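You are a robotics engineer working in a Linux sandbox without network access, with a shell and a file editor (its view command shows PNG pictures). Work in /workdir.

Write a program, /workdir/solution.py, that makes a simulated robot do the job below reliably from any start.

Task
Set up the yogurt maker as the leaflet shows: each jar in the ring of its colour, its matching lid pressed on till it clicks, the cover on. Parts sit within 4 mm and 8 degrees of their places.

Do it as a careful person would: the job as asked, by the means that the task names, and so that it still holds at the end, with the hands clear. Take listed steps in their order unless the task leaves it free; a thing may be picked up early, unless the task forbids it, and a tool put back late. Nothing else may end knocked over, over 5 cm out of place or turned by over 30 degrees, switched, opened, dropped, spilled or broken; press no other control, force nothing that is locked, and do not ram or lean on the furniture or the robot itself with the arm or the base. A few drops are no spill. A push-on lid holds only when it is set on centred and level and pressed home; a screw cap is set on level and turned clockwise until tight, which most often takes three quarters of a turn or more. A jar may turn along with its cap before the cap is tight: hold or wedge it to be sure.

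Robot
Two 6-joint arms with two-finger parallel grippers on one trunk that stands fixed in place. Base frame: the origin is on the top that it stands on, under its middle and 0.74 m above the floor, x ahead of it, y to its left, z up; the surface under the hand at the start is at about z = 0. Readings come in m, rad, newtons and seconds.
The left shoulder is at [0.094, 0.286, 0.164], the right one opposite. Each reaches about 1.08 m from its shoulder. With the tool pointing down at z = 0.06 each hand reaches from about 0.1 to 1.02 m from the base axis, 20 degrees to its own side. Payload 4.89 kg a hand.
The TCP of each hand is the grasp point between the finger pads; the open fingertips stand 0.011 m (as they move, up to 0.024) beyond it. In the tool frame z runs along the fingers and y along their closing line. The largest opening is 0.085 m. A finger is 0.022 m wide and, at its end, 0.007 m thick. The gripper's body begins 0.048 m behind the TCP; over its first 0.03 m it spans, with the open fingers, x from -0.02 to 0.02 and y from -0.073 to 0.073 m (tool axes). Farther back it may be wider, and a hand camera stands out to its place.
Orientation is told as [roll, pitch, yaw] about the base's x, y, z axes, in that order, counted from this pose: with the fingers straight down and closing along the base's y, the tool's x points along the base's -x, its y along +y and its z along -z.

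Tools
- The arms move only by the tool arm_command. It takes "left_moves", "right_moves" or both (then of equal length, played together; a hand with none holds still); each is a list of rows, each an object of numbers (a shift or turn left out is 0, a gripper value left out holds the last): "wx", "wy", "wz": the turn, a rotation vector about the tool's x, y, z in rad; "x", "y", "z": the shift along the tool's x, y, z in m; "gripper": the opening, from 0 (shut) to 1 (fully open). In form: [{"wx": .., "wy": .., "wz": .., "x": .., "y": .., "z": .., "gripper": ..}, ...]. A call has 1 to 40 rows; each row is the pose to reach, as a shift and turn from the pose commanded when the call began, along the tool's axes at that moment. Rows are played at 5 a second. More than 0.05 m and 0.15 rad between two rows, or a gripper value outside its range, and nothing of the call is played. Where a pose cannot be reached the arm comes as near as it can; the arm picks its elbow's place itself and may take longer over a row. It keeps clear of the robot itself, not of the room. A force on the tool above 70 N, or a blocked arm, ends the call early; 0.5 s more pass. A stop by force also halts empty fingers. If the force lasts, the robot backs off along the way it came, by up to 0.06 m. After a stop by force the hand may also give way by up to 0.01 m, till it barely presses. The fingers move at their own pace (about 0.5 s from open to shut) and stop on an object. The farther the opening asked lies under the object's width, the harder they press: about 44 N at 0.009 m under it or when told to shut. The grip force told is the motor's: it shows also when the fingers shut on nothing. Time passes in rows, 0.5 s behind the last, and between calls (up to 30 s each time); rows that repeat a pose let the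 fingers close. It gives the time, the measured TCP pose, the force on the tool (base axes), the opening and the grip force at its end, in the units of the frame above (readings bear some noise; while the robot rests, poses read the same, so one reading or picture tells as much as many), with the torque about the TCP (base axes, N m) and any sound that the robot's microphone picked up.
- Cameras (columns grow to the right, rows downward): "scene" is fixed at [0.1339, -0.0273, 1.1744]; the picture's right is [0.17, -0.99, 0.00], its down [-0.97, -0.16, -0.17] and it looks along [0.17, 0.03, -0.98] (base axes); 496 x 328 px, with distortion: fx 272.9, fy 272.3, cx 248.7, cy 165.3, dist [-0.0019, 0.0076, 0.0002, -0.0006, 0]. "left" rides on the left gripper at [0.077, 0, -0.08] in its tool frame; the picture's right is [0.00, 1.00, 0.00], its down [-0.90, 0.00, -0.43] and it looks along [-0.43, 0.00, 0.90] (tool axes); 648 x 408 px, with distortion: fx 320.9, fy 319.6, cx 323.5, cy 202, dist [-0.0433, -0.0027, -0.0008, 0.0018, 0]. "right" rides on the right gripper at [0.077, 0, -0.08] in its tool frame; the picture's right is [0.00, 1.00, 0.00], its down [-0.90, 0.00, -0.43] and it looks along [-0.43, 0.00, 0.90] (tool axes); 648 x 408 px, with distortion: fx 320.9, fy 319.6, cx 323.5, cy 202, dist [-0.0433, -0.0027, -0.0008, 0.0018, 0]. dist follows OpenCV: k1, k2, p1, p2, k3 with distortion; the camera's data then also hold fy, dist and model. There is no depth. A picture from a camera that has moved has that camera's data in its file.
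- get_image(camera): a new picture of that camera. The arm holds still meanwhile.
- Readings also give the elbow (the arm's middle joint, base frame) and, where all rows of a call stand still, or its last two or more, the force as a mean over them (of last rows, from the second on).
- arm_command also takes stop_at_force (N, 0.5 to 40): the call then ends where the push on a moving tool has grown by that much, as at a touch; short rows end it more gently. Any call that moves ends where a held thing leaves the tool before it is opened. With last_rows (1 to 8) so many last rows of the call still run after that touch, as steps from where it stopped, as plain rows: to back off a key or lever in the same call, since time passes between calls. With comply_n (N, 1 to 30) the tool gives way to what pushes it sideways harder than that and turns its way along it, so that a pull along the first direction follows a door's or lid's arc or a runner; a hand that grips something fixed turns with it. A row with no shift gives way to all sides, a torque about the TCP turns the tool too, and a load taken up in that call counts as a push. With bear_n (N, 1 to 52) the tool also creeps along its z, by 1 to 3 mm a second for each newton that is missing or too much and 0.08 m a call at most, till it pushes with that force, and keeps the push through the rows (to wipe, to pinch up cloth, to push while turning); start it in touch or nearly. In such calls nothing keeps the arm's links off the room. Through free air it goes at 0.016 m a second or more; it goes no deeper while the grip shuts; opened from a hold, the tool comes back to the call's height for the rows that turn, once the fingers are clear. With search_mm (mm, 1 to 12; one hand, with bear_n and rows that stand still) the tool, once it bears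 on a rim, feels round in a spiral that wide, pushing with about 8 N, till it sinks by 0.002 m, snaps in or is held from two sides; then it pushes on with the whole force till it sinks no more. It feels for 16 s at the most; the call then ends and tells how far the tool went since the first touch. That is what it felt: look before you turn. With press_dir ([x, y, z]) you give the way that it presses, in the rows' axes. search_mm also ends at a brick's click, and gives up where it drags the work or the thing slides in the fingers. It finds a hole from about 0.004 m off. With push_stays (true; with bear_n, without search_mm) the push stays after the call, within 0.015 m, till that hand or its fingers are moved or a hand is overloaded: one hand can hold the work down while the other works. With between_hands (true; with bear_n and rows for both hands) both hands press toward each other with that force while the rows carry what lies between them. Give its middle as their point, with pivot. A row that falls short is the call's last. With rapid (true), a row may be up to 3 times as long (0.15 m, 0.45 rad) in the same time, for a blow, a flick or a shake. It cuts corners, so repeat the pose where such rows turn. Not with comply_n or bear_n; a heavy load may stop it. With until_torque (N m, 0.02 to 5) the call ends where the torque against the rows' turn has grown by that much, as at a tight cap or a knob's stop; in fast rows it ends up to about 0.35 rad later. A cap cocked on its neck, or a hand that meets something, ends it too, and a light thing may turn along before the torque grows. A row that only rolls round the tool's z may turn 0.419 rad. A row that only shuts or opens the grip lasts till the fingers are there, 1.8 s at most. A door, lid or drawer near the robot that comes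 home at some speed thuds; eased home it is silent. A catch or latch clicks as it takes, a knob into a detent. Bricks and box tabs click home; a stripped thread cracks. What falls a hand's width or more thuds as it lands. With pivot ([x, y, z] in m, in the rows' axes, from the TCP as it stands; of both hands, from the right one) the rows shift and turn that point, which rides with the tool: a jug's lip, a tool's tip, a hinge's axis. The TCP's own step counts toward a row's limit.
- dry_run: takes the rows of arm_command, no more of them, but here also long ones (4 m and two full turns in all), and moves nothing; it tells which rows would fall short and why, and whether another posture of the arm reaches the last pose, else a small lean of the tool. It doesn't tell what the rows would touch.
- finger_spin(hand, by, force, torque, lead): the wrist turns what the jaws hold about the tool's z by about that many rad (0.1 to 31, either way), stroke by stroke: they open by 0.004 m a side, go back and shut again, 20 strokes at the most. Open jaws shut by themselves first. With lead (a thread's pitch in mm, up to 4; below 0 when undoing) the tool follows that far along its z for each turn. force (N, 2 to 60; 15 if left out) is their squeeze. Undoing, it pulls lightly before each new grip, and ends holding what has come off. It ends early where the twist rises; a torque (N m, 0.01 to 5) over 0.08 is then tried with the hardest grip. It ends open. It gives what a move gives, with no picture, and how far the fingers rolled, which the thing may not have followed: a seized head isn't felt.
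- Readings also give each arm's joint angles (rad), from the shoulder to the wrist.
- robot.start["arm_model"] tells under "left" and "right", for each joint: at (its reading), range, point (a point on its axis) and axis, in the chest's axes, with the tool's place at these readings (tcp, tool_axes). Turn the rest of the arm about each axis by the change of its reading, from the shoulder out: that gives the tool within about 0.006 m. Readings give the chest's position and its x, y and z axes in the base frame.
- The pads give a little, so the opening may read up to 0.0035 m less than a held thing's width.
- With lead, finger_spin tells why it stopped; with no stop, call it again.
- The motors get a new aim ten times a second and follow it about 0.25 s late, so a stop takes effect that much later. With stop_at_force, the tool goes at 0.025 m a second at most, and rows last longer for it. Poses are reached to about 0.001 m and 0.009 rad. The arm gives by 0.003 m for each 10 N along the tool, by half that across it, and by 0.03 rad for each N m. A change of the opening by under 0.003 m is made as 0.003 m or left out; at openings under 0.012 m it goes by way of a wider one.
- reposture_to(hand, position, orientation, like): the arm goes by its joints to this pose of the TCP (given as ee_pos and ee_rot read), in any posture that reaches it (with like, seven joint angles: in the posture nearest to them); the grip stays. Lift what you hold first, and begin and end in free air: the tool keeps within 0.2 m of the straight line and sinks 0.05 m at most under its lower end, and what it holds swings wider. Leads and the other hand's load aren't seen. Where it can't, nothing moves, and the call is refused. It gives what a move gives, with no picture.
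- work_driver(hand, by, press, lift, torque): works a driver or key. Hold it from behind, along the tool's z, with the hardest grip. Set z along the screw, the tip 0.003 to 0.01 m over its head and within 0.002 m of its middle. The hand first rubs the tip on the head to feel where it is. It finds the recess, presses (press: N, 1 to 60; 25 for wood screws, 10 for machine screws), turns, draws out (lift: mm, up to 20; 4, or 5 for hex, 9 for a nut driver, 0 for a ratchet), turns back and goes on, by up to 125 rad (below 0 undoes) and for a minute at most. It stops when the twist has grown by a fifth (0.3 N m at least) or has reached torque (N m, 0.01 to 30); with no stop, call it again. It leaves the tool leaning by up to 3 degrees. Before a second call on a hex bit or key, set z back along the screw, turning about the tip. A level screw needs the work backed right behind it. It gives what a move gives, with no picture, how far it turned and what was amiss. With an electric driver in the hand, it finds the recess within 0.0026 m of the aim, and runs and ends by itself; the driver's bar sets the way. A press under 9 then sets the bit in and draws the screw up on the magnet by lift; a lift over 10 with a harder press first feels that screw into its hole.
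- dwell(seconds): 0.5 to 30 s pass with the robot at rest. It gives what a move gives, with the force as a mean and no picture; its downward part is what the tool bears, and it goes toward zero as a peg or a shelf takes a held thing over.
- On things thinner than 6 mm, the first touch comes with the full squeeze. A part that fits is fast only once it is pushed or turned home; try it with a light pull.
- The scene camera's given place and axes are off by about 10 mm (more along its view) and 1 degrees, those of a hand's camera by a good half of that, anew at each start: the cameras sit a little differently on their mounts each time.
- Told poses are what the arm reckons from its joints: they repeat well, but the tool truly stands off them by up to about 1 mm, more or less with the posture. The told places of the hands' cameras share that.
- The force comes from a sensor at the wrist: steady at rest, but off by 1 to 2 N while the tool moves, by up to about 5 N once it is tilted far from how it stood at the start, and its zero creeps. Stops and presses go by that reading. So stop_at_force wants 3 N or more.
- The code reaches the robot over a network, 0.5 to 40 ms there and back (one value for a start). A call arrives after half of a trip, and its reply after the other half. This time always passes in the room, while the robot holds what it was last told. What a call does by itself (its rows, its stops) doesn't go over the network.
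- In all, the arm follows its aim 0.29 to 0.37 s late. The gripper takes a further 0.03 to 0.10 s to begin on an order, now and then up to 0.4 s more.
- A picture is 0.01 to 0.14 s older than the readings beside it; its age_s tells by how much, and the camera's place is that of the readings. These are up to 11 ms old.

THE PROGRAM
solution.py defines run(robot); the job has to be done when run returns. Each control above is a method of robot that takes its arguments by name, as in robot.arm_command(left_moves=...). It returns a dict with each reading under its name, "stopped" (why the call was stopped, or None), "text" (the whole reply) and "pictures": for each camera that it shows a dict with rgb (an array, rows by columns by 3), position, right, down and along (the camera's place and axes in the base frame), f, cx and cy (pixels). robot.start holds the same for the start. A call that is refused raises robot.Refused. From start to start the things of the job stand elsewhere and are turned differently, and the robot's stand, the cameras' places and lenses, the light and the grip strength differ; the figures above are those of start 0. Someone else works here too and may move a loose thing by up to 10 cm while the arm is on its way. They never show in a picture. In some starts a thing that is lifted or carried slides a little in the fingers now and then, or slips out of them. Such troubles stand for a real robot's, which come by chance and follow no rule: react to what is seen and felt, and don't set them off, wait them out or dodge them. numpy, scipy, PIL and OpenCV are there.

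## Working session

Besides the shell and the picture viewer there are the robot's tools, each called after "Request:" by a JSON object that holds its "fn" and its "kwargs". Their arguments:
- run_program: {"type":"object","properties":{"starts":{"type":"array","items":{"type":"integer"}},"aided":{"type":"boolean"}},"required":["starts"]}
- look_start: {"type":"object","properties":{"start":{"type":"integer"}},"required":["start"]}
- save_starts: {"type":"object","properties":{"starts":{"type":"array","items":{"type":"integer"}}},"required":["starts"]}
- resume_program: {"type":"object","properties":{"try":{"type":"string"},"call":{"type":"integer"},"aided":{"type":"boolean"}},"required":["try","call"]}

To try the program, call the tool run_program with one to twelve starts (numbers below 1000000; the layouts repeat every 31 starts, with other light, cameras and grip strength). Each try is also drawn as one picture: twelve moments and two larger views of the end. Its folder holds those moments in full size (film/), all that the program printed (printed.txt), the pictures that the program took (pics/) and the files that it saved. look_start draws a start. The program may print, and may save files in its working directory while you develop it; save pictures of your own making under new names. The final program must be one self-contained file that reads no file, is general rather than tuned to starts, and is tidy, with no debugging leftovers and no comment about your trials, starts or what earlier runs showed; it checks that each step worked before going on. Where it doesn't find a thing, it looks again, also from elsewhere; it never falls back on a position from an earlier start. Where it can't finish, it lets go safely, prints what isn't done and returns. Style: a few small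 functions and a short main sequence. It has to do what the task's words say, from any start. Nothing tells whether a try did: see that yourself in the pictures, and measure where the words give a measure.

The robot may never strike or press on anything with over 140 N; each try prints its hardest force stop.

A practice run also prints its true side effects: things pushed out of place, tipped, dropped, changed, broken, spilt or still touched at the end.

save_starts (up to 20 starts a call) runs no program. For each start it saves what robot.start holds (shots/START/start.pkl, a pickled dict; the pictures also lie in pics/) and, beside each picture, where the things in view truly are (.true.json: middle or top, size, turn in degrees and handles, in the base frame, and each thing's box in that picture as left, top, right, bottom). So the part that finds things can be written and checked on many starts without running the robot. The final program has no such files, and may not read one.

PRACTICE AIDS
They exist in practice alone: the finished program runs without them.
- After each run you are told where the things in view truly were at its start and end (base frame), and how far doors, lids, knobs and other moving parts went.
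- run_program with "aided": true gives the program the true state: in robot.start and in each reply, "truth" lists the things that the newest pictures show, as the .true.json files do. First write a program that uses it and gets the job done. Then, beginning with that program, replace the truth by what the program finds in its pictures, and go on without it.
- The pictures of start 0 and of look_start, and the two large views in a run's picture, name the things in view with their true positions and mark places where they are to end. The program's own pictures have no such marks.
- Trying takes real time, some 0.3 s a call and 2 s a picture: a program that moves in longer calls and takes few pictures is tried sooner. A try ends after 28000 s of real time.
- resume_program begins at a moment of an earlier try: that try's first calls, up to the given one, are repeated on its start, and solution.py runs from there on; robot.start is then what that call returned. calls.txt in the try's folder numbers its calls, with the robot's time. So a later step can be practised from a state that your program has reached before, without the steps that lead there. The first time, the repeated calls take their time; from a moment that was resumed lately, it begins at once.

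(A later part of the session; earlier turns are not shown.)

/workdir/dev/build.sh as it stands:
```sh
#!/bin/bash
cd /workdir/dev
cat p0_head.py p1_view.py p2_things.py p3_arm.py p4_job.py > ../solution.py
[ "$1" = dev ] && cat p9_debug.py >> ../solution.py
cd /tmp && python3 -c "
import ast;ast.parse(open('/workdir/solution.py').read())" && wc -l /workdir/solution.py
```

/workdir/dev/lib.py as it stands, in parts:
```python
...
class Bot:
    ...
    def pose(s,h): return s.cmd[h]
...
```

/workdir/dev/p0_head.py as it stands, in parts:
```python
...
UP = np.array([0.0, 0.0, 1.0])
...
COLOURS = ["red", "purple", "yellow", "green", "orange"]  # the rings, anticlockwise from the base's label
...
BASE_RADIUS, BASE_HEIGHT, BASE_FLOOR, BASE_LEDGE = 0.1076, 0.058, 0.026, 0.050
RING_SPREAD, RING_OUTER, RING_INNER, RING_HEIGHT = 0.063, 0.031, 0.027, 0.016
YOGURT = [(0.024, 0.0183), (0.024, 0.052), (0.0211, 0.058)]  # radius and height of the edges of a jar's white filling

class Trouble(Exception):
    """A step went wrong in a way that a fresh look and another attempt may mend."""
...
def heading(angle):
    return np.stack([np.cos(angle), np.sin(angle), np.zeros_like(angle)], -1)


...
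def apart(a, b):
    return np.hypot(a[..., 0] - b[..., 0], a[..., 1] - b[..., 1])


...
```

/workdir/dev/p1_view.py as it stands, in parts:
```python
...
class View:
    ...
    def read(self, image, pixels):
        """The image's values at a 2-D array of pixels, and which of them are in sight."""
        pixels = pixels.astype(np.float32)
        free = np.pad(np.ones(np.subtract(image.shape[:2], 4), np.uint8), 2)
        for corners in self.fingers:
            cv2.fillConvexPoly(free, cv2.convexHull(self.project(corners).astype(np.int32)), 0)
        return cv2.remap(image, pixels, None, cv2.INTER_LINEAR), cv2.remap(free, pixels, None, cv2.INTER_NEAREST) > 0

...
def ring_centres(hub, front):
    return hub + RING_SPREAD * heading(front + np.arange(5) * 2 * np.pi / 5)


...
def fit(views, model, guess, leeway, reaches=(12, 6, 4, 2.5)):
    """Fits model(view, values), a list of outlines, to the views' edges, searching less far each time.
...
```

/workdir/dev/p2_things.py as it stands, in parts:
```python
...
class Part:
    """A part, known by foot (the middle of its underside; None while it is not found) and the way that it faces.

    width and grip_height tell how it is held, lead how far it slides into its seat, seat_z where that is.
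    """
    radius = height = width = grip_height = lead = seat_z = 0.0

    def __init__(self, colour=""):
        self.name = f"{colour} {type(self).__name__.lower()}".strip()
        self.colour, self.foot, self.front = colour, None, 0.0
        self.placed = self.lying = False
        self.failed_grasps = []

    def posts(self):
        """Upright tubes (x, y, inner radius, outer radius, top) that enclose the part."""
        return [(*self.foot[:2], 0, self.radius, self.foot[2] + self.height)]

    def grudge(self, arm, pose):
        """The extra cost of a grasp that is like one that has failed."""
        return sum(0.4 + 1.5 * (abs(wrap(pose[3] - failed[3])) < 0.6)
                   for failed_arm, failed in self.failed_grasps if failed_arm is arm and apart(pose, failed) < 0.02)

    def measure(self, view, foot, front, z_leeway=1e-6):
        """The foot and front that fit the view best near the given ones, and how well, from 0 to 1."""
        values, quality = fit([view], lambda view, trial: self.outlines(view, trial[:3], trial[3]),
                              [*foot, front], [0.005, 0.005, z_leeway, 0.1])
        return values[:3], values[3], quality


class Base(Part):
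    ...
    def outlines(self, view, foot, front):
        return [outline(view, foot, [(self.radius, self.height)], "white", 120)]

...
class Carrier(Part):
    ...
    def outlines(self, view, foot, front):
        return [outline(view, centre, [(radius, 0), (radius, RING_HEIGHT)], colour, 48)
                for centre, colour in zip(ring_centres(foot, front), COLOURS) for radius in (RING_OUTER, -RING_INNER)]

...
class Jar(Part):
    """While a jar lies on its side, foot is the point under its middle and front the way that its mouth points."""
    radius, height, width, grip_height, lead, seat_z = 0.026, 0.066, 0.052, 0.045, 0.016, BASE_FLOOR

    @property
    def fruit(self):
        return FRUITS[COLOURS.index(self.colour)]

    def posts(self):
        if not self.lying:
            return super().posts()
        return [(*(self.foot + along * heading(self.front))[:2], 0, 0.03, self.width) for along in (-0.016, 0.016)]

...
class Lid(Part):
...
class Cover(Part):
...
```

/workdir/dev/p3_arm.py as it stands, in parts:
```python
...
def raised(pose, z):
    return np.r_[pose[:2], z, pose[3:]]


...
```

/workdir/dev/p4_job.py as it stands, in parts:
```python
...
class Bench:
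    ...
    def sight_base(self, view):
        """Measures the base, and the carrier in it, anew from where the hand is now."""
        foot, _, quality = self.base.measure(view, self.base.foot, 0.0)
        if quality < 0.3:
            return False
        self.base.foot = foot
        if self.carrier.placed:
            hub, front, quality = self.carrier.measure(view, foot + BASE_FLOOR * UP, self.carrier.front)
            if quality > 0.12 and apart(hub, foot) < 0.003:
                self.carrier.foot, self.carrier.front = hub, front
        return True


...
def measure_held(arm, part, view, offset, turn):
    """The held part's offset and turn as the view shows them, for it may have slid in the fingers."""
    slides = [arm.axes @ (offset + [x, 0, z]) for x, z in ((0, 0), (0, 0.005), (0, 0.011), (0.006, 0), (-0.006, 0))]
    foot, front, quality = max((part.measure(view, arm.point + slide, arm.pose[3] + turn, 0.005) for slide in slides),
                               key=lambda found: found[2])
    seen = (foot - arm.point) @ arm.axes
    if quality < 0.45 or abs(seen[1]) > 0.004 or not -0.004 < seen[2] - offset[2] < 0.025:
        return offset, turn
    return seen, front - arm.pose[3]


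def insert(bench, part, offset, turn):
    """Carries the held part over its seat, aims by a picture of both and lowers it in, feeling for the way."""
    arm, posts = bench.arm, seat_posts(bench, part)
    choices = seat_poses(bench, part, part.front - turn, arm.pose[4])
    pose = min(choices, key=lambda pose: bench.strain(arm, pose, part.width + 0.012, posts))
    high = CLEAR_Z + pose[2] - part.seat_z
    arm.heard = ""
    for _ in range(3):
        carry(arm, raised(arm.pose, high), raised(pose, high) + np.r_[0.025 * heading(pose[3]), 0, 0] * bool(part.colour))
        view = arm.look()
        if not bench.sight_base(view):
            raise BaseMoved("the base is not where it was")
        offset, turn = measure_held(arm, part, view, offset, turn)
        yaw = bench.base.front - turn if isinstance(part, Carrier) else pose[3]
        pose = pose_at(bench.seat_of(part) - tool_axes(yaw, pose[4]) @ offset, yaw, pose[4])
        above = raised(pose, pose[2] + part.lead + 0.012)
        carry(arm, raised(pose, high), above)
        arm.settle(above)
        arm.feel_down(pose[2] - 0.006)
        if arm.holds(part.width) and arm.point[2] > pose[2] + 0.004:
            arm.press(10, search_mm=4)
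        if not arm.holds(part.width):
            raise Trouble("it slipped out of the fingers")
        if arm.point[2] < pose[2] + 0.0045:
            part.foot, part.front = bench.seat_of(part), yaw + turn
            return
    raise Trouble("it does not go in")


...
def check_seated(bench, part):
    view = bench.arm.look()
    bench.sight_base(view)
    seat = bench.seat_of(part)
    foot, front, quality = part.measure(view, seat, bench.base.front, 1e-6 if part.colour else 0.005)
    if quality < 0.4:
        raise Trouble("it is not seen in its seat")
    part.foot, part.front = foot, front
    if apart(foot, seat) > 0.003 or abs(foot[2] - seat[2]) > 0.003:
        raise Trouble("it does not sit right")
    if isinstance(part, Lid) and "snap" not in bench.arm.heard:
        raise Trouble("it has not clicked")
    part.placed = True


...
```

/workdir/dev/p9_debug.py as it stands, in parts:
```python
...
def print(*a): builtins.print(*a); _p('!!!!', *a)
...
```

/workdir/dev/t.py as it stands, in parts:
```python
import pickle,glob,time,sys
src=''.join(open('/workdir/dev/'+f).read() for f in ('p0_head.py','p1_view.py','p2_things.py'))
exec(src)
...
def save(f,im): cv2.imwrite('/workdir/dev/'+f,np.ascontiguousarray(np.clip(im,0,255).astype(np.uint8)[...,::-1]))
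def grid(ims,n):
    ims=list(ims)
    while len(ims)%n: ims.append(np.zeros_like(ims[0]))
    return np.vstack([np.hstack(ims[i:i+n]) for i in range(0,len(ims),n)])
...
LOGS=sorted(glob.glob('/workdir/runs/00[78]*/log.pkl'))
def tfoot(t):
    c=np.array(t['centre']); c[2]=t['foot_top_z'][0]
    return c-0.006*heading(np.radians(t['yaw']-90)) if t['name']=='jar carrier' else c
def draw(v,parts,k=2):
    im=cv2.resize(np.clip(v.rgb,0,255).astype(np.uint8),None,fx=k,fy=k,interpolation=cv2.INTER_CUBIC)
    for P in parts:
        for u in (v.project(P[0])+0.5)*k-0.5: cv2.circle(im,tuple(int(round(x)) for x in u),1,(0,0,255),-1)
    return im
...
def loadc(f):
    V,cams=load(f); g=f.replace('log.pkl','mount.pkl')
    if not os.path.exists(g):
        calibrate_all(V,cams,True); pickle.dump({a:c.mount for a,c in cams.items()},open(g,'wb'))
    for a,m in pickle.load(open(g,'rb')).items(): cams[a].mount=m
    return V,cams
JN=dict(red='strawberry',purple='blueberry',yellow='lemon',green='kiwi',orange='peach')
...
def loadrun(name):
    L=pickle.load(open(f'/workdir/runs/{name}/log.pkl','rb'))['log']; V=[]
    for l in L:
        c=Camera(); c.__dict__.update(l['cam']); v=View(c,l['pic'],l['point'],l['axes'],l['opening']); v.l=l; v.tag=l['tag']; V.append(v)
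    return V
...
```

View /workdir/dev/a.png

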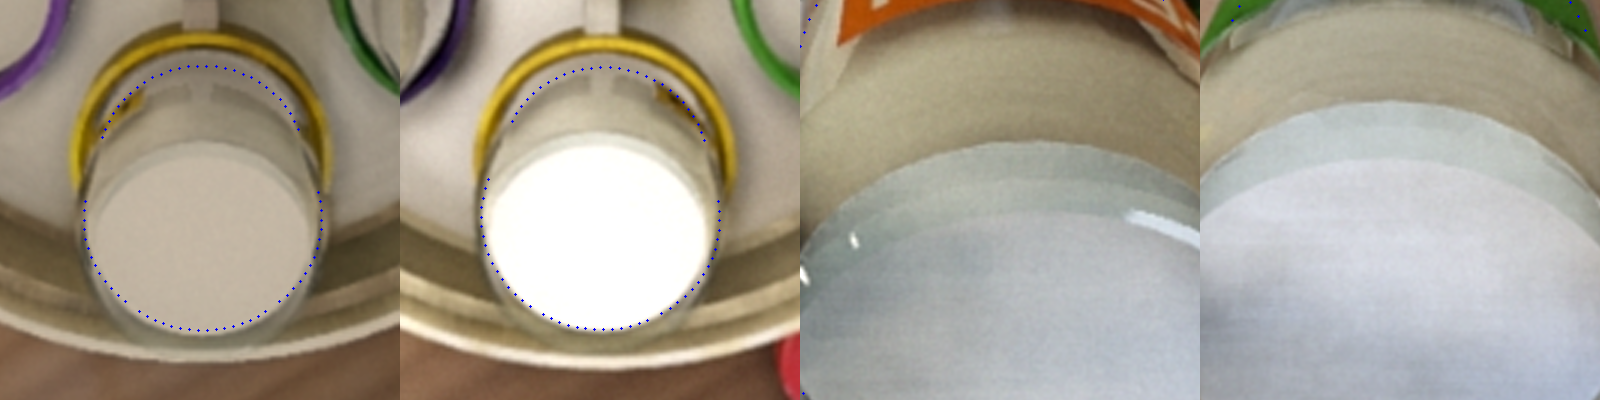

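```bash
cd /workdir/dev; cat > t11.py <<'E'
from t import *
ims=[]; j=Jar('red')
for f,i in (('008_start6',32),('008_start20',36),('008_start6',28)):
    V,c=loadc(f'/workdir/runs/{f}/log.pkl'); v=V[i]; ft=tfoot(v.T[v.name])
    ims.append(cv2.resize(draw(v,j.outlines(v,ft,0)),None,fx=0.65,fy=0.65,interpolation=cv2.INTER_AREA))
v=loadrun('009_start11')[38]; p0=v.l['point']-0.045*UP; ims.append(cv2.resize(draw(v,j.outlines(v,p0,0)),None,fx=0.65,fy=0.65,interpolation=cv2.INTER_AREA))
save('a.png',grid(ims,2))
E
python3 t11.py
```

```text
(no output)
```

View /workdir/dev/a.png

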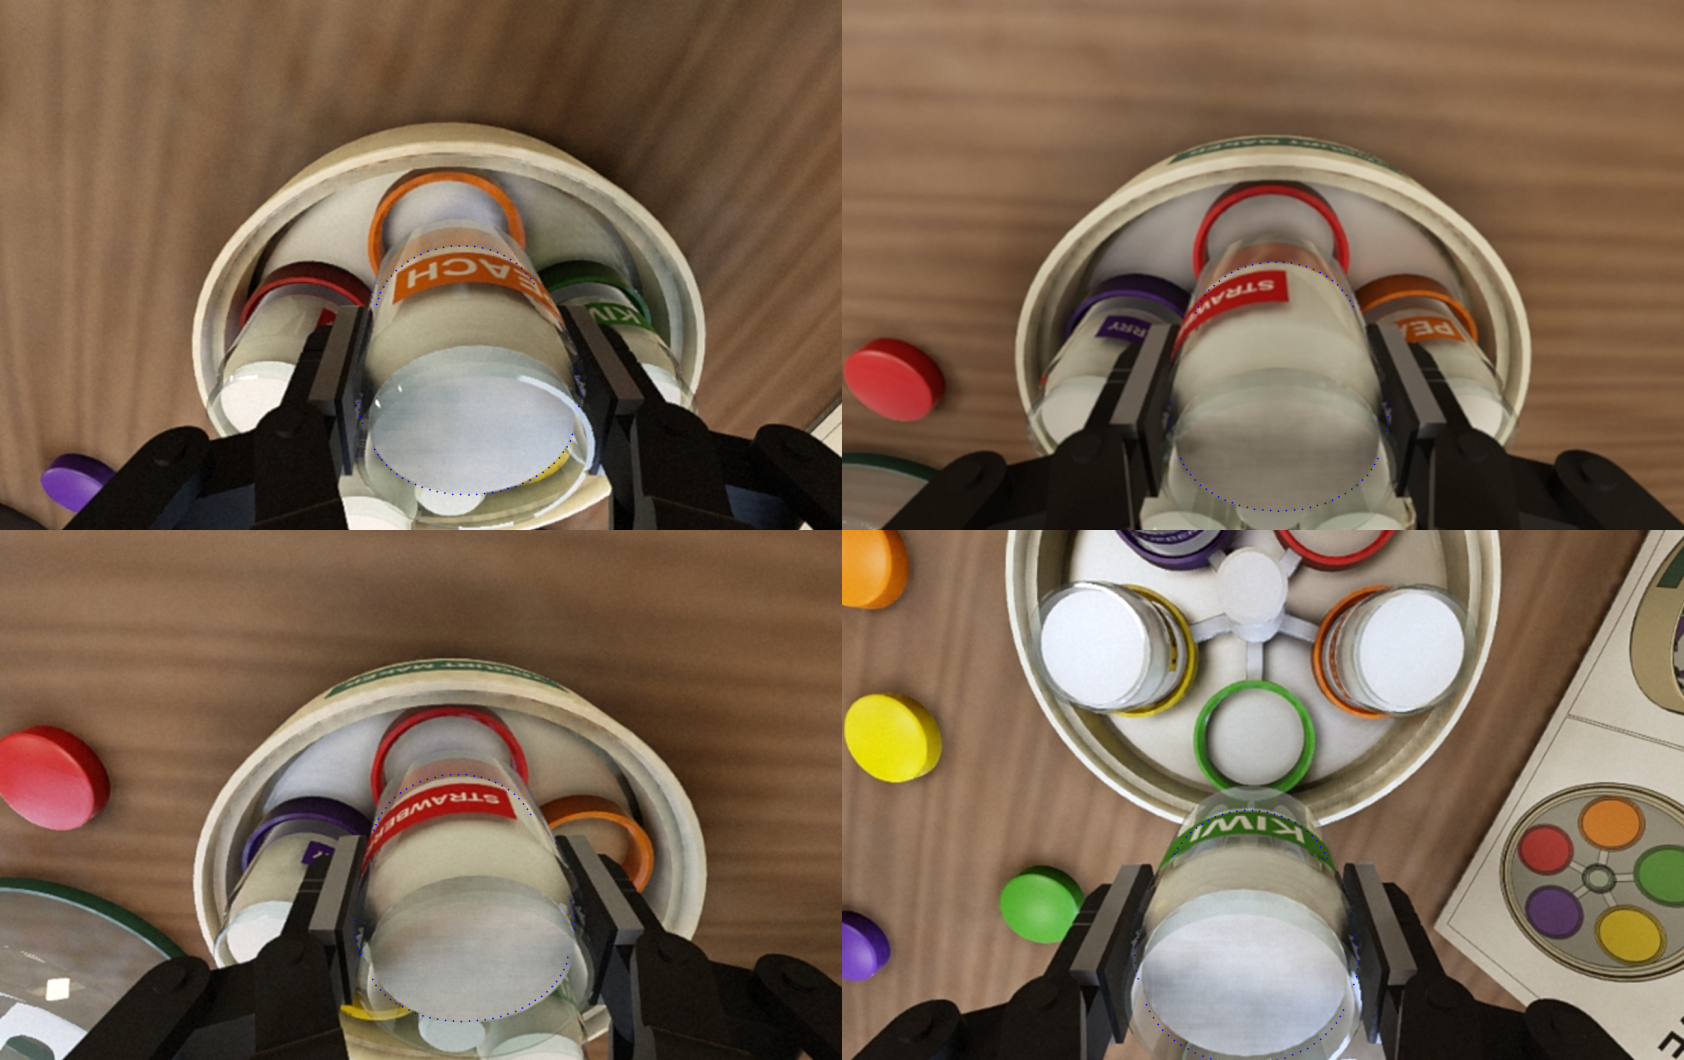

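```bash
cd /workdir/dev; cat > t11.py <<'E'
from t import *
for f in LOGS:
    V,c=loadc(f); last=None
    for i,v in enumerate(V):
        if v.tag in('held table','over') and v.name in v.T:
            t=v.T[v.name]; ft=tfoot(t); h=(ft-v.l['point'])@v.l['axes']*1000
            if v.tag=='over' and 'yogurt jar' not in v.name:
                nom={'r':78,'l':22,'d':92}[ 'r' if 'carrier' in v.name else 'l' if 'lid' in v.name else 'd']
                if abs(h[0])>1.6 or abs(h[1])>1.6 or abs(h[2]-nom)>1.5: print(f[14:-8],i,v.name,h-[0,0,nom],t.get('tilt'),t['foot_top_z'])
E
python3 t11.py; grep -h measure_held ../runs/009*/log.txt
```

```text
008_start0 16 jar carrier [-0.36  0.2   1.6 ] 1 [0.07, 0.151]
008_start11 42 purple jar lid [2.9  0.26 2.55] 1 [0.123, 0.138]
008_start20 16 jar carrier [0.29 0.89 1.5 ] 0 [0.071, 0.151]
008_start20 40 purple jar lid [ 2.56 -0.73  1.07] 1 [0.124, 0.139]
008_start29 39 green jar lid [-11.6   -0.37   1.71] 0 [0.123, 0.137]
008_start3 15 jar carrier [-0.34  0.    1.9 ] 1 [0.069, 0.149]
008_start3 59 dome cover [1.56 0.76 1.81] 1 [0.086, 0.173]
008_start6 16 jar carrier [ 0.05 -0.88  5.8 ] 1 [0.065, 0.147]
008_start6 53 red jar lid [ 0.57 -0.32 -5.5 ] 0 [0.129, 0.143]
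   measure_held (left carrier [0.    0.    0.078] -0.4022) -> ([-0.0012  0.0007  0.0761] -0.4579)
   measure_held (left purple jar [0.    0.    0.045] -0.3927) -> ([-0.0053 -0.0007  0.0485] -0.3927)
   measure_held (right red jar [0.    0.    0.045] -0.7854) -> ([0.0011 0.0005 0.0449] -0.7854)
   measure_held (right green jar [0.    0.    0.045] -1.1781) -> ([0.    0.    0.045] -1.1781)
   measure_held (right orange jar [0.    0.    0.045] -1.1781) -> ([-0.004  -0.0006  0.0478] -1.1781)
   measure_held (left carrier [0.    0.    0.078] 0.1202) -> ([ 0.0006 -0.0005  0.0792] 0.1591)
   measure_held (left purple jar [0.    0.    0.045] 0.0) -> ([0.0022 0.0005 0.0436] 0.0)
   measure_held (left yellow jar [0.    0.    0.045] 0.3927) -> ([-0.0002  0.0001  0.0443] 0.3927)
   measure_held (left orange jar [0.    0.    0.045] 0.7854) -> ([-0.0025  0.0004  0.0477] 0.7854)
   measure_held (right green jar [0.    0.    0.045] 1.6681) -> ([0.    0.    0.045] 1.6681)
   measure_held (right green jar [-0.007   0.      0.0461] 4.7159) -> ([-0.0066 -0.0003  0.0462] 4.7159)
   measure_held (right red jar [0.    0.    0.045] -1.1781) -> ([0.    0.    0.045] -1.1781)
   measure_held (left purple lid [0.0035 0.     0.0234] 2.3562) -> ([0.0019 0.0006 0.0245] 2.3562)
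   measure_held (left green lid [0.    0.    0.022] 1.1781) -> ([0.0006 0.0011 0.0192] 1.1781)
   measure_held (left yellow lid [0.    0.    0.022] 1.1781) -> ([-0.0011 -0.      0.023 ] 1.1781)
   measure_held (left red lid [0.    0.    0.022] 1.9635) -> ([-0.0003  0.0007  0.022 ] 1.9635)
   measure_held (left orange lid [0.    0.    0.022] 1.1781) -> ([-0.0005  0.      0.0229] 1.1781)
   measure_held (right cover [0.    0.    0.092] 0.3927) -> ([-0.0007  0.0011  0.0922] 0.3927)
```

```bash
cd /workdir/dev; python3 - <<'E'
import re
s=open('p2_things.py').read()
s=s.replace('''    def measure(self, view, foot, front, z_leeway=1e-6):
        """The foot and front that fit the view best near the given ones, and how well, from 0 to 1."""
        values, quality = fit([view], lambda view, trial: self.outlines(view, trial[:3], trial[3]),
                              [*foot, front], [0.005, 0.005, z_leeway, 0.1])''','''    def measure(self, view, foot, front, aside=0.005, up=1e-6):
        """The foot and front that fit the view best, with this leeway from the given ones, and how well, from 0 to 1."""
        values, quality = fit([view], lambda view, trial: self.outlines(view, trial[:3], trial[3]),
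                              [*foot, front], [aside, aside, up, 0.1])''')
s=s.replace('''    width and grip_height tell how it is held, lead how far it slides into its seat, seat_z where that is.
    """
    radius = height = width = grip_height = lead = seat_z = 0.0
''','''    width and grip_height tell how it is held, drift how far it may slide sideways in the fingers,
    lead how far it sinks into its seat and seat_z where that is.
    """
    radius = height = width = grip_height = lead = seat_z = 0.0
    drift = 0.006
''')
s=s.replace('''    radius, height, width, grip_height, lead, seat_z = 0.026, 0.066, 0.052, 0.045, 0.016, BASE_FLOOR
''','''    radius, height, width, grip_height, lead, seat_z = 0.026, 0.066, 0.052, 0.045, 0.016, BASE_FLOOR
    drift = 0.00003
''')
open('p2_things.py','w').write(s)
s=open('p4_job.py').read()
s=s.replace('''    slides = [arm.axes @ (offset + [x, 0, z]) for x, z in ((0, 0), (0, 0.005), (0, 0.011), (0.006, 0), (-0.006, 0))]
    foot, front, quality = max((part.measure(view, arm.point + slide, arm.pose[3] + turn, 0.005) for slide in slides),
                               key=lambda found: found[2])''','''    guesses = [arm.point + arm.axes @ offset + aside * part.drift * heading(arm.pose[3]) - down * UP
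               for aside, down in ((0, 0), (0, 0.005), (0, 0.011), (1, 0), (-1, 0))]
    foot, front, quality = max((part.measure(view, guess, arm.pose[3] + turn, part.drift, 0.005) for guess in guesses),
                               key=lambda found: found[2])''')
s=s.replace("part.measure(view, seat, bench.base.front, 1e-6 if part.colour else 0.005)","part.measure(view, seat, bench.base.front, up=1e-6 if part.colour else 0.005)")
open('p4_job.py','w').write(s)
E
cat > t10.py <<'E'
from t import *
rng=np.random.default_rng(0)
R=[];FP={}
def mk(n):
    if 'carrier' in n: return Carrier()
    if 'cover' in n: return Cover()
    if 'lid' in n: return Lid(n.split()[0])
    return Jar([k for k in JN if JN[k] in n][0])
for f in LOGS:
    V,c=loadc(f)
    for i,v in enumerate(V):
        if v.name and v.name in v.T:
            t=v.T[v.name]; ft=tfoot(t); j=mk(v.name)
            if 'yogurt jar' in v.name and v.tag=='over':
                g=v.l['point']-0.045*UP
                p,_,q=max((j.measure(v,g-d*UP,0,j.drift,0.005) for d in (0,0.005,0.011)),key=lambda r:r[2]); e=(p-ft)@v.l['axes']
                R.append(np.r_[e*1000,q])
            if v.tag=='hover':
                for d in (0.01,0.02,0.04,0.06):
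                    a=rng.uniform(0,6.28); p,_,q=j.measure(v,ft+d*heading(a),np.radians(t['yaw']-90))
                    if apart(p,ft)>0.004: FP.setdefault(type(j).__name__,[]).append((round(q,2),d))
r=np.array(R); print(len(r),'mean',r.mean(0),'sd',r.std(0),'max',np.abs(r).max(0),'q',np.sort(r[:,3])[:8])
for k,x in FP.items(): print(k,sorted(x)[::-1][:10])
v=loadrun('009_start11')[38]; g=v.l['point']-0.045*UP; j=Jar('red')
for d in (0,0.005,0.011): r=j.measure(v,g-d*UP,0,j.drift,0.005); print((r[0]-g)*1000,r[2])
E
python3 t10.py
```

```text
28 mean [ 0.12 -0.06 -0.26  0.56] sd [0.79 0.36 3.24 0.17] max [ 2.43  0.74 15.76  0.9 ] q [0.28 0.3  0.34 0.38 0.39 0.41 0.42 0.47]
Carrier [(np.float64(0.25), 0.02), (np.float64(0.2), 0.02), (np.float64(0.18), 0.02), (np.float64(0.14), 0.02), (np.float64(0.14), 0.02), (np.float64(0.11), 0.06), (np.float64(0.11), 0.06), (np.float64(0.1), 0.06), (np.float64(0.09), 0.06), (np.float64(0.09), 0.06)]
Jar [(np.float64(0.78), 0.01), (np.float64(0.75), 0.01), (np.float64(0.74), 0.01), (np.float64(0.72), 0.01), (np.float64(0.71), 0.01), (np.float64(0.68), 0.01), (np.float64(0.5), 0.01), (np.float64(0.49), 0.01), (np.float64(0.47), 0.01), (np.float64(0.44), 0.01)]
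Lid [(np.float64(0.24), 0.01), (np.float64(0.18), 0.04), (np.float64(0.18), 0.04), (np.float64(0.18), 0.02), (np.float64(0.17), 0.02), (np.float64(0.15), 0.02), (np.float64(0.14), 0.06), (np.float64(0.14), 0.04), (np.float64(0.14), 0.02), (np.float64(0.14), 0.02)]
Cover [(np.float64(0.16), 0.02), (np.float64(0.14), 0.06), (np.float64(0.14), 0.04), (np.float64(0.13), 0.02), (np.float64(0.12), 0.04), (np.float64(0.11), 0.02), (np.float64(0.11), 0.02), (np.float64(0.1), 0.04), (np.float64(0.1), 0.02), (np.float64(0.08), 0.02)]
[-0.01  0.   -1.98] 0.6666666666666666
[-0.01  0.   -1.98] 0.6666666666666666
[  0.    -0.   -11.77] 0.125
```

```bash
cd /workdir/dev; cat > t10.py <<'E'
from t import *
import t
H=[];C=[]
for f in LOGS:
    V,c=loadc(f)
    for i,v in enumerate(V):
        if v.name and v.name in v.T and 'yogurt jar' in v.name:
            tt=v.T[v.name]
            if v.tag=='hover': H.append((v,tfoot(tt)))
            if v.tag=='over' and 'jar carrier' in v.T:
                tt=v.T['jar carrier']; ft=tfoot(tt); fr=np.radians(tt['yaw']-90); p,a,q=Carrier().measure(v,ft,fr)
                k=[JN[c] in v.name for c in COLOURS].index(True)
                C.append(np.r_[(ring_centres(p,a)[k]-ring_centres(ft,fr)[k])@v.l['axes']*1000,q])
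C=np.array(C); print('ring',C.mean(0),C.std(0),np.abs(C).max(0),C[:,3].min())
j=Jar('red')
for prof in ([(0.024,0.0183),(0.024,0.052),(0.0211,0.058)],[(0.0235,0.0183),(0.024,0.052),(0.0211,0.058)],[(0.0235,0.019),(0.0235,0.052),(0.0213,0.058)],[(0.0235,0.0183),(0.0235,0.052),(0.0216,0.058)],[(0.023,0.019),(0.023,0.052),(0.0216,0.058)]):
    t.YOGURT[:]=prof
    R=np.array([np.r_[(r[0]-ft)@v.l['axes']*1000,r[2]] for v,ft in H for r in [j.measure(v,ft+[0.001,0.001,0],0)]])
    print(prof,R.mean(0),R.std(0),np.abs(R).max(0),R[:,3].min())
E
python3 t10.py
```

```text
ring [-0.67  0.32 -0.    0.44] [0.48 0.54 0.   0.15] [1.42 1.56 0.01 0.7 ] 0.21818181818181817
[(0.024, 0.0183), (0.024, 0.052), (0.0211, 0.058)] [-0.81  0.46 -0.    0.75] [0.67 0.65 0.   0.07] [2.01 1.57 0.01 0.85] 0.6111111111111112
[(0.0235, 0.0183), (0.024, 0.052), (0.0211, 0.058)] [-0.69  0.5  -0.    0.77] [0.68 0.67 0.   0.06] [1.91 1.62 0.01 0.85] 0.6111111111111112
[(0.0235, 0.019), (0.0235, 0.052), (0.0213, 0.058)] [-0.45  0.47 -0.    0.8 ] [0.68 0.66 0.   0.07] [1.65 1.58 0.01 0.9 ] 0.6527777777777778
[(0.0235, 0.0183), (0.0235, 0.052), (0.0216, 0.058)] [-0.18  0.45 -0.    0.8 ] [0.67 0.63 0.   0.06] [1.39 1.48 0.01 0.89] 0.6805555555555556
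[(0.023, 0.019), (0.023, 0.052), (0.0216, 0.058)] [-0.08  0.41 -0.    0.74] [0.69 0.72 0.   0.06] [1.3  1.72 0.01 0.82] 0.5833333333333334
```

```bash
cd /workdir/dev; python3 - <<'E'
s=open('p0_head.py').read()
s=s.replace("YOGURT = [(0.024, 0.0183), (0.024, 0.052), (0.0211, 0.058)]","YOGURT = [(0.0235, 0.019), (0.0235, 0.052), (0.0213, 0.058)]")
open('p0_head.py','w').write(s)
s=open('p2_things.py').read()
s=s.replace('''    def measure(self, view, foot, front, aside=0.005, up=1e-6):
        """The foot and front that fit the view best, with this leeway from the given ones, and how well, from 0 to 1."""
        values, quality = fit([view], lambda view, trial: self.outlines(view, trial[:3], trial[3]),
                              [*foot, front], [aside, aside, up, 0.1])''','''    def measure(self, view, foot, front, z_leeway=1e-6):
        """The foot and front that fit the view best near the given ones, and how well, from 0 to 1."""
        values, quality = fit([view], lambda view, trial: self.outlines(view, trial[:3], trial[3]),
                              [*foot, front], [0.005, 0.005, z_leeway, 0.1])''')
s=s.replace('''    width and grip_height tell how it is held, drift how far it may slide sideways in the fingers,
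    lead how far it sinks into its seat and seat_z where that is.
    """
    radius = height = width = grip_height = lead = seat_z = 0.0
    drift = 0.006
''','''    width and grip_height tell how it is held, lead how far it sinks into its seat and seat_z where that is.
    A part with a sag cannot be measured in the hand, and may have slid down in it by that much.
    """
    radius = height = width = grip_height = lead = seat_z = sag = 0.0
''')
s=s.replace('''    radius, height, width, grip_height, lead, seat_z = 0.026, 0.066, 0.052, 0.045, 0.016, BASE_FLOOR
    drift = 0.00003
''','''    radius, height, width, grip_height, lead, seat_z, sag = 0.026, 0.066, 0.052, 0.045, 0.016, BASE_FLOOR, 0.008
''')
open('p2_things.py','w').write(s)
s=open('p4_job.py').read()
s=s.replace('''    guesses = [arm.point + arm.axes @ offset + aside * part.drift * heading(arm.pose[3]) - down * UP
               for aside, down in ((0, 0), (0, 0.005), (0, 0.011), (1, 0), (-1, 0))]
    foot, front, quality = max((part.measure(view, guess, arm.pose[3] + turn, part.drift, 0.005) for guess in guesses),
                               key=lambda found: found[2])''','''    guesses = [arm.point + arm.axes @ (offset + [x, 0, z]) for x, z in ((0, 0), (0, 0.006), (0.006, 0), (-0.006, 0))]
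    foot, front, quality = max((part.measure(view, guess, arm.pose[3] + turn, 0.005) for guess in guesses),
                               key=lambda found: found[2])''')
s=s.replace("part.measure(view, seat, bench.base.front, up=1e-6 if part.colour else 0.005)","part.measure(view, seat, bench.base.front, 1e-6 if part.colour else 0.005)")
s=s.replace('''        offset, turn = measure_held(arm, part, view, offset, turn)
''','''        if not part.sag:
            offset, turn = measure_held(arm, part, view, offset, turn)
''')
s=s.replace("above = raised(pose, pose[2] + part.lead + 0.012)","above = raised(pose, pose[2] + part.lead + part.sag + 0.01)")
s=s.replace("if arm.point[2] < pose[2] + 0.0045:","if arm.point[2] < pose[2] + part.sag + 0.0045:")
s=s.replace('''    if quality < 0.4:
        raise Trouble("it is not seen in its seat")''','''    if quality < 0.3:
        raise Trouble("it is not seen in its seat")''')
s=s.replace("if apart(foot, seat) > 0.003 or","if apart(foot, seat) > 0.005 or")
open('p4_job.py','w').write(s)
E
./build.sh dev
```

```text
1114 /workdir/solution.py
```

Request:
{"fn": "run_program", "kwargs": {"starts": [0,35,36,38,40,41]}}

```text
start 0: the program ran to its end; ended at 443 s after 292 calls; force stops 0; side effects: none; picture: runs/010_start0/film.png
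truly, at the start (base frame, m): yogurt maker base middle [0.328, 0.01, 0.029], turned -91.0 degrees; jar carrier middle [0.481, 0.264, 0.039], turned 89.0 degrees; strawberry yogurt jar middle [0.331, 0.215, 0.033], turned -102.0 degrees; blueberry yogurt jar middle [0.338, 0.438, 0.033], turned 142.0 degrees; lemon yogurt jar middle [0.201, 0.362, 0.033], turned -81.0 degrees; kiwi yogurt jar middle [0.094, 0.175, 0.033], turned -178.0 degrees; peach yogurt jar middle [0.147, 0.046, 0.033], turned -122.0 degrees; dome cover middle [0.486, -0.279, 0.043], turned -87.0 degrees; red jar lid middle [0.274, -0.151, 0.007], turned -154.0 degrees; purple jar lid middle [0.17, -0.274, 0.007], turned 87.0 degrees; yellow jar lid middle [0.229, -0.37, 0.007], turned 50.0 degrees; green jar lid middle [0.284, -0.261, 0.007], turned -4.0 degrees; orange jar lid middle [0.147, -0.055, 0.007], turned -113.0 degrees; leaflet middle [0.712, -0.026, 0.133], turned -91.0 degrees
truly, at the end (base frame, m): yogurt maker base middle [0.328, 0.01, 0.029], turned -91.0 degrees; jar carrier middle [0.322, 0.01, 0.065], turned -91.0 degrees; strawberry yogurt jar middle [0.266, 0.011, 0.059], turned -165.0 degrees; blueberry yogurt jar middle [0.308, -0.049, 0.059], turned 10.0 degrees; lemon yogurt jar middle [0.378, -0.028, 0.059], turned 130.0 degrees; kiwi yogurt jar middle [0.379, 0.045, 0.059], turned 167.0 degrees; peach yogurt jar middle [0.31, 0.071, 0.059], turned -84.0 degrees; dome cover middle [0.328, 0.011, 0.093], turned -87.0 degrees; red jar lid middle [0.266, 0.011, 0.089], turned -87.0 degrees; purple jar lid middle [0.308, -0.049, 0.089], turned 46.0 degrees; yellow jar lid middle [0.378, -0.028, 0.089], turned 82.0 degrees; green jar lid middle [0.379, 0.045, 0.089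], turned 106.0 degrees; orange jar lid middle [0.31, 0.071, 0.089], turned -119.0 degrees
green lid: it slipped out of the fingers
The yogurt maker is set up.

start 35: the program ran to its end; ended at 408 s after 269 calls; force stops 0; side effects: none; picture: runs/010_start35/film.png
truly, at the start (base frame, m): yogurt maker base middle [0.336, -0.071, 0.029], turned -94.0 degrees; jar carrier middle [0.421, 0.398, 0.039], turned -13.0 degrees; strawberry yogurt jar middle [0.278, 0.223, 0.033], turned 84.0 degrees; lemon yogurt jar middle [0.508, 0.072, 0.033], turned -45.0 degrees; kiwi yogurt jar middle [0.177, 0.215, 0.033], turned 1.0 degrees; peach yogurt jar middle [0.513, 0.171, 0.033], turned -7.0 degrees; dome cover middle [0.552, -0.334, 0.043], turned 20.0 degrees; red jar lid middle [0.24, -0.42, 0.007], turned 77.0 degrees; purple jar lid middle [0.105, -0.015, 0.007], turned -144.0 degrees; yellow jar lid middle [0.309, -0.266, 0.007], turned 57.0 degrees; green jar lid middle [0.143, -0.207, 0.007], turned -163.0 degrees; orange jar lid middle [0.339, -0.366, 0.007], turned 42.0 degrees; leaflet middle [0.707, 0.065, 0.133], turned -92.0 degrees
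truly, at the end (base frame, m): yogurt maker base middle [0.336, -0.071, 0.029], turned -94.0 degrees; jar carrier middle [0.33, -0.071, 0.065], turned -94.0 degrees; strawberry yogurt jar middle [0.273, -0.068, 0.059], turned -5.0 degrees; blueberry yogurt jar middle [0.313, -0.129, 0.059], turned 71.0 degrees; lemon yogurt jar middle [0.385, -0.112, 0.059], turned -108.0 degrees; kiwi yogurt jar middle [0.389, -0.038, 0.059], turned -35.0 degrees; peach yogurt jar middle [0.32, -0.01, 0.059], turned 76.0 degrees; dome cover middle [0.336, -0.071, 0.093], turned 65.0 degrees; red jar lid middle [0.273, -0.068, 0.089], turned 29.0 degrees; purple jar lid middle [0.313, -0.129, 0.089], turned -98.0 degrees; yellow jar lid middle [0.385, -0.112, 0.089], turned 85.0 degrees; green jar lid middle [0.389, -0.038, 0.089], turned -64.0 degrees; orange jar lid middle [0.32, -0.01, 0.089], turned 34.0 degrees
The yogurt maker is set up.

start 36: the program ran to its end; ended at 403 s after 268 calls; force stops 0; side effects: none; picture: runs/010_start36/film.png
truly, at the start (base frame, m): yogurt maker base middle [0.326, 0.0, 0.029], turned -90.0 degrees; jar carrier middle [0.429, 0.232, 0.039], turned -94.0 degrees; blueberry yogurt jar middle [0.196, 0.39, 0.033], turned 93.0 degrees; lemon yogurt jar middle [0.269, 0.268, 0.033], turned 151.0 degrees; kiwi yogurt jar middle [0.208, 0.177, 0.033], turned 101.0 degrees; peach yogurt jar middle [0.53, 0.006, 0.033], turned 6.0 degrees; dome cover middle [0.486, -0.25, 0.043], turned -90.0 degrees; red jar lid middle [0.322, -0.199, 0.007], turned 13.0 degrees; purple jar lid middle [0.151, -0.076, 0.007], turned -63.0 degrees; yellow jar lid middle [0.113, -0.263, 0.007], turned -46.0 degrees; green jar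 lid middle [0.234, -0.279, 0.007], turned -131.0 degrees; orange jar lid middle [0.555, -0.093, 0.007], turned -8.0 degrees; leaflet middle [0.71, -0.037, 0.133], turned -91.0 degrees
truly, at the end (base frame, m): yogurt maker base middle [0.326, 0.0, 0.029], turned -90.0 degrees; jar carrier middle [0.321, 0.0, 0.065], turned -91.0 degrees; strawberry yogurt jar middle [0.264, 0.001, 0.059], turned -109.0 degrees; blueberry yogurt jar middle [0.307, -0.06, 0.059], turned 29.0 degrees; lemon yogurt jar middle [0.377, -0.038, 0.059], turned 64.0 degrees; kiwi yogurt jar middle [0.379, 0.036, 0.059], turned 86.0 degrees; peach yogurt jar middle [0.308, 0.061, 0.059], turned 90.0 degrees; dome cover middle [0.326, 0.0, 0.093], turned -90.0 degrees; red jar lid middle [0.264, 0.001, 0.089], turned 58.0 degrees; purple jar lid middle [0.307, -0.06, 0.089], turned -104.0 degrees; yellow jar lid middle [0.377, -0.038, 0.089], turned -15.0 degrees; green jar lid middle [0.379, 0.036, 0.089], turned -28.0 degrees; orange jar lid middle [0.308, 0.061, 0.089], turned -81.0 degrees
The yogurt maker is set up.

start 38: the program ran to its end; ended at 521 s after 337 calls; force stops 0; side effects: none; picture: runs/010_start38/film.png
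truly, at the start (base frame, m): yogurt maker base middle [0.395, 0.066, 0.029], turned -95.0 degrees; jar carrier middle [0.461, 0.326, 0.039], turned 154.0 degrees; strawberry yogurt jar middle [0.198, 0.022, 0.033], turned 164.0 degrees; blueberry yogurt jar middle [0.24, 0.35, 0.033], turned 1.0 degrees; lemon yogurt jar middle [0.226, 0.191, 0.033], turned 35.0 degrees; kiwi yogurt jar middle [0.089, 0.104, 0.033], turned -61.0 degrees; peach yogurt jar middle [0.232, -0.079, 0.033], turned 80.0 degrees; dome cover middle [0.439, -0.192, 0.043], turned -92.0 degrees; red jar lid middle [0.332, -0.351, 0.007], turned -68.0 degrees; purple jar lid middle [0.243, -0.229, 0.007], turned 90.0 degrees; yellow jar lid middle [0.1, -0.036, 0.007], turned 16.0 degrees; green jar lid middle [0.11, -0.253, 0.007], turned 71.0 degrees; orange jar lid middle [0.477, -0.348, 0.007], turned -17.0 degrees; leaflet middle [0.714, -0.06, 0.133], turned -89.0 degrees
truly, at the end (base frame, m): yogurt maker base middle [0.395, 0.066, 0.029], turned -95.0 degrees; jar carrier middle [0.389, 0.066, 0.065], turned -95.0 degrees; strawberry yogurt jar middle [0.333, 0.07, 0.059], turned 97.0 degrees; blueberry yogurt jar middle [0.371, 0.007, 0.059], turned -40.0 degrees; lemon yogurt jar middle [0.443, 0.024, 0.059], turned -57.0 degrees; kiwi yogurt jar middle [0.449, 0.097, 0.059], turned -125.0 degrees; peach yogurt jar middle [0.38, 0.126, 0.059], turned 139.0 degrees; dome cover middle [0.396, 0.066, 0.093], turned -70.0 degrees; red jar lid middle [0.333, 0.07, 0.089], turned -15.0 degrees; purple jar lid middle [0.371, 0.007, 0.089], turned 45.0 degrees; yellow jar lid middle [0.443, 0.024, 0.089], turned 154.0 degrees; green jar lid middle [0.449, 0.097, 0.089], turned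 170.0 degrees; orange jar lid middle [0.38, 0.126, 0.089], turned 131.0 degrees
purple jar: it slipped out of the fingers
purple jar: it is not where it was
The yogurt maker is set up.

start 40: the program ran to its end; ended at 431 s after 292 calls; force stops 0; side effects: none; picture: runs/010_start40/film.png
truly, at the start (base frame, m): yogurt maker base middle [0.308, 0.003, 0.029], turned 89.0 degrees; jar carrier middle [0.407, 0.258, 0.039], turned -69.0 degrees; strawberry yogurt jar middle [0.242, 0.197, 0.033], turned -72.0 degrees; blueberry yogurt jar middle [0.376, 0.425, 0.033], turned 28.0 degrees; lemon yogurt jar middle [0.216, 0.427, 0.033], turned -144.0 degrees; kiwi yogurt jar middle [0.074, 0.217, 0.033], turned 31.0 degrees; peach yogurt jar middle [0.235, -0.197, 0.033], turned -173.0 degrees; dome cover middle [0.436, -0.25, 0.043], turned -90.0 degrees; red jar lid middle [0.173, -0.293, 0.007], turned -164.0 degrees; purple jar lid middle [0.132, -0.083, 0.007], turned 46.0 degrees; yellow jar lid middle [0.267, -0.289, 0.007], turned 47.0 degrees; green jar lid middle [0.271, -0.419, 0.007], turned -91.0 degrees; orange jar lid middle [0.385, -0.447, 0.007], turned -178.0 degrees; leaflet middle [0.661, 0.037, 0.133], turned -89.0 degrees
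truly, at the end (base frame, m): yogurt maker base middle [0.308, 0.003, 0.029], turned 89.0 degrees; jar carrier middle [0.314, 0.003, 0.065], turned 87.0 degrees; strawberry yogurt jar middle [0.37, 0.0, 0.059], turned -164.0 degrees; blueberry yogurt jar middle [0.331, 0.063, 0.059], turned 58.0 degrees; lemon yogurt jar middle [0.259, 0.043, 0.059], turned 43.0 degrees; kiwi yogurt jar middle [0.255, -0.03, 0.059], turned 14.0 degrees; peach yogurt jar middle [0.325, -0.057, 0.059], turned -91.0 degrees; dome cover middle [0.308, 0.004, 0.093], turned -90.0 degrees; red jar lid middle [0.37, 0.0, 0.089], turned -99.0 degrees; purple jar lid middle [0.331, 0.063, 0.089], turned 3.0 degrees; yellow jar lid middle [0.259, 0.043, 0.089], turned 53.0 degrees; green jar lid middle [0.255, -0.03, 0.089], turned -126.0 degrees; orange jar lid middle [0.325, -0.057, 0.089], turned -51.0 degrees
red jar: it is not where it was
The yogurt maker is set up.

start 41: the program ran to its end; ended at 397 s after 274 calls; force stops 0; side effects: none; picture: runs/010_start41/film.png
truly, at the start (base frame, m): yogurt maker base middle [0.315, -0.099, 0.029], turned -90.0 degrees; jar carrier middle [0.456, 0.147, 0.039], turned -88.0 degrees; strawberry yogurt jar middle [0.327, 0.364, 0.033], turned -71.0 degrees; blueberry yogurt jar middle [0.31, 0.186, 0.033], turned -97.0 degrees; lemon yogurt jar middle [0.289, 0.086, 0.033], turned -116.0 degrees; kiwi yogurt jar middle [0.072, 0.196, 0.033], turned 138.0 degrees; peach yogurt jar middle [0.107, 0.03, 0.033], turned 32.0 degrees; dome cover middle [0.474, -0.342, 0.043], turned -86.0 degrees; purple jar lid middle [0.483, -0.163, 0.007], turned 163.0 degrees; yellow jar lid middle [0.214, -0.397, 0.007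], turned -81.0 degrees; green jar lid middle [0.283, -0.599, 0.007], turned -127.0 degrees; orange jar lid middle [0.112, -0.084, 0.007], turned -149.0 degrees; leaflet middle [0.708, -0.117, 0.133], turned -90.0 degrees
truly, at the end (base frame, m): yogurt maker base middle [0.315, -0.099, 0.029], turned -90.0 degrees; jar carrier middle [0.309, -0.099, 0.065], turned -90.0 degrees; strawberry yogurt jar middle [0.252, -0.1, 0.059], turned -94.0 degrees; blueberry yogurt jar middle [0.296, -0.158, 0.059], turned -70.0 degrees; lemon yogurt jar middle [0.366, -0.136, 0.059], turned 164.0 degrees; kiwi yogurt jar middle [0.367, -0.063, 0.059], turned 106.0 degrees; peach yogurt jar middle [0.296, -0.039, 0.059], turned -19.0 degrees; dome cover middle [0.315, -0.099, 0.093], turned -64.0 degrees; red jar lid middle [0.252, -0.1, 0.089], turned 109.0 degrees; purple jar lid middle [0.296, -0.158, 0.089], turned 33.0 degrees; yellow jar lid middle [0.366, -0.136, 0.089], turned 19.0 degrees; green jar lid middle [0.367, -0.063, 0.089], turned -23.0 degrees; orange jar lid middle [0.296, -0.039, 0.089], turned -130.0 degrees
The yogurt maker is set up.
```

```bash
cd /workdir/runs; ls 010_start38; grep -n '!!!!' 010_*/log.txt; grep -c press 010_*/log.txt; grep -n 'press<insert' 010_*/log.txt | cut -c1-330
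```

```text
calls.txt
film
film.png
log.pkl
log.txt
pics
printed.txt
solution.py
010_start0/log.txt:283:!!!! green lid: it slipped out of the fingers
010_start0/log.txt:404:!!!! The yogurt maker is set up.
010_start35/log.txt:376:!!!! The yogurt maker is set up.
010_start36/log.txt:375:!!!! The yogurt maker is set up.
010_start38/log.txt:86:!!!! purple jar: it slipped out of the fingers
010_start38/log.txt:100:!!!! purple jar: it is not where it was
010_start38/log.txt:466:!!!! The yogurt maker is set up.
010_start40/log.txt:169:!!!! red jar: it is not where it was
010_start40/log.txt:404:!!!! The yogurt maker is set up.
010_start41/log.txt:381:!!!! The yogurt maker is set up.
010_start0/log.txt:5
010_start35/log.txt:5
010_start36/log.txt:5
010_start38/log.txt:5
010_start40/log.txt:6
010_start41/log.txt:5
010_start40/log.txt:94:118.8 r press<insert<install<install_all [ 0.2587  0.0424  0.0717 -0.652   0.009 ] F [0.6, -0.1, -2.6] op 0.0512 {'the right tool went since the first touch': [0.0009, -0.0005, -0.0112], 'stopped in row 3 (right hand)': 'it sank and bears again, or is held from two sides; the commanded pose', 'stopped': 's
```

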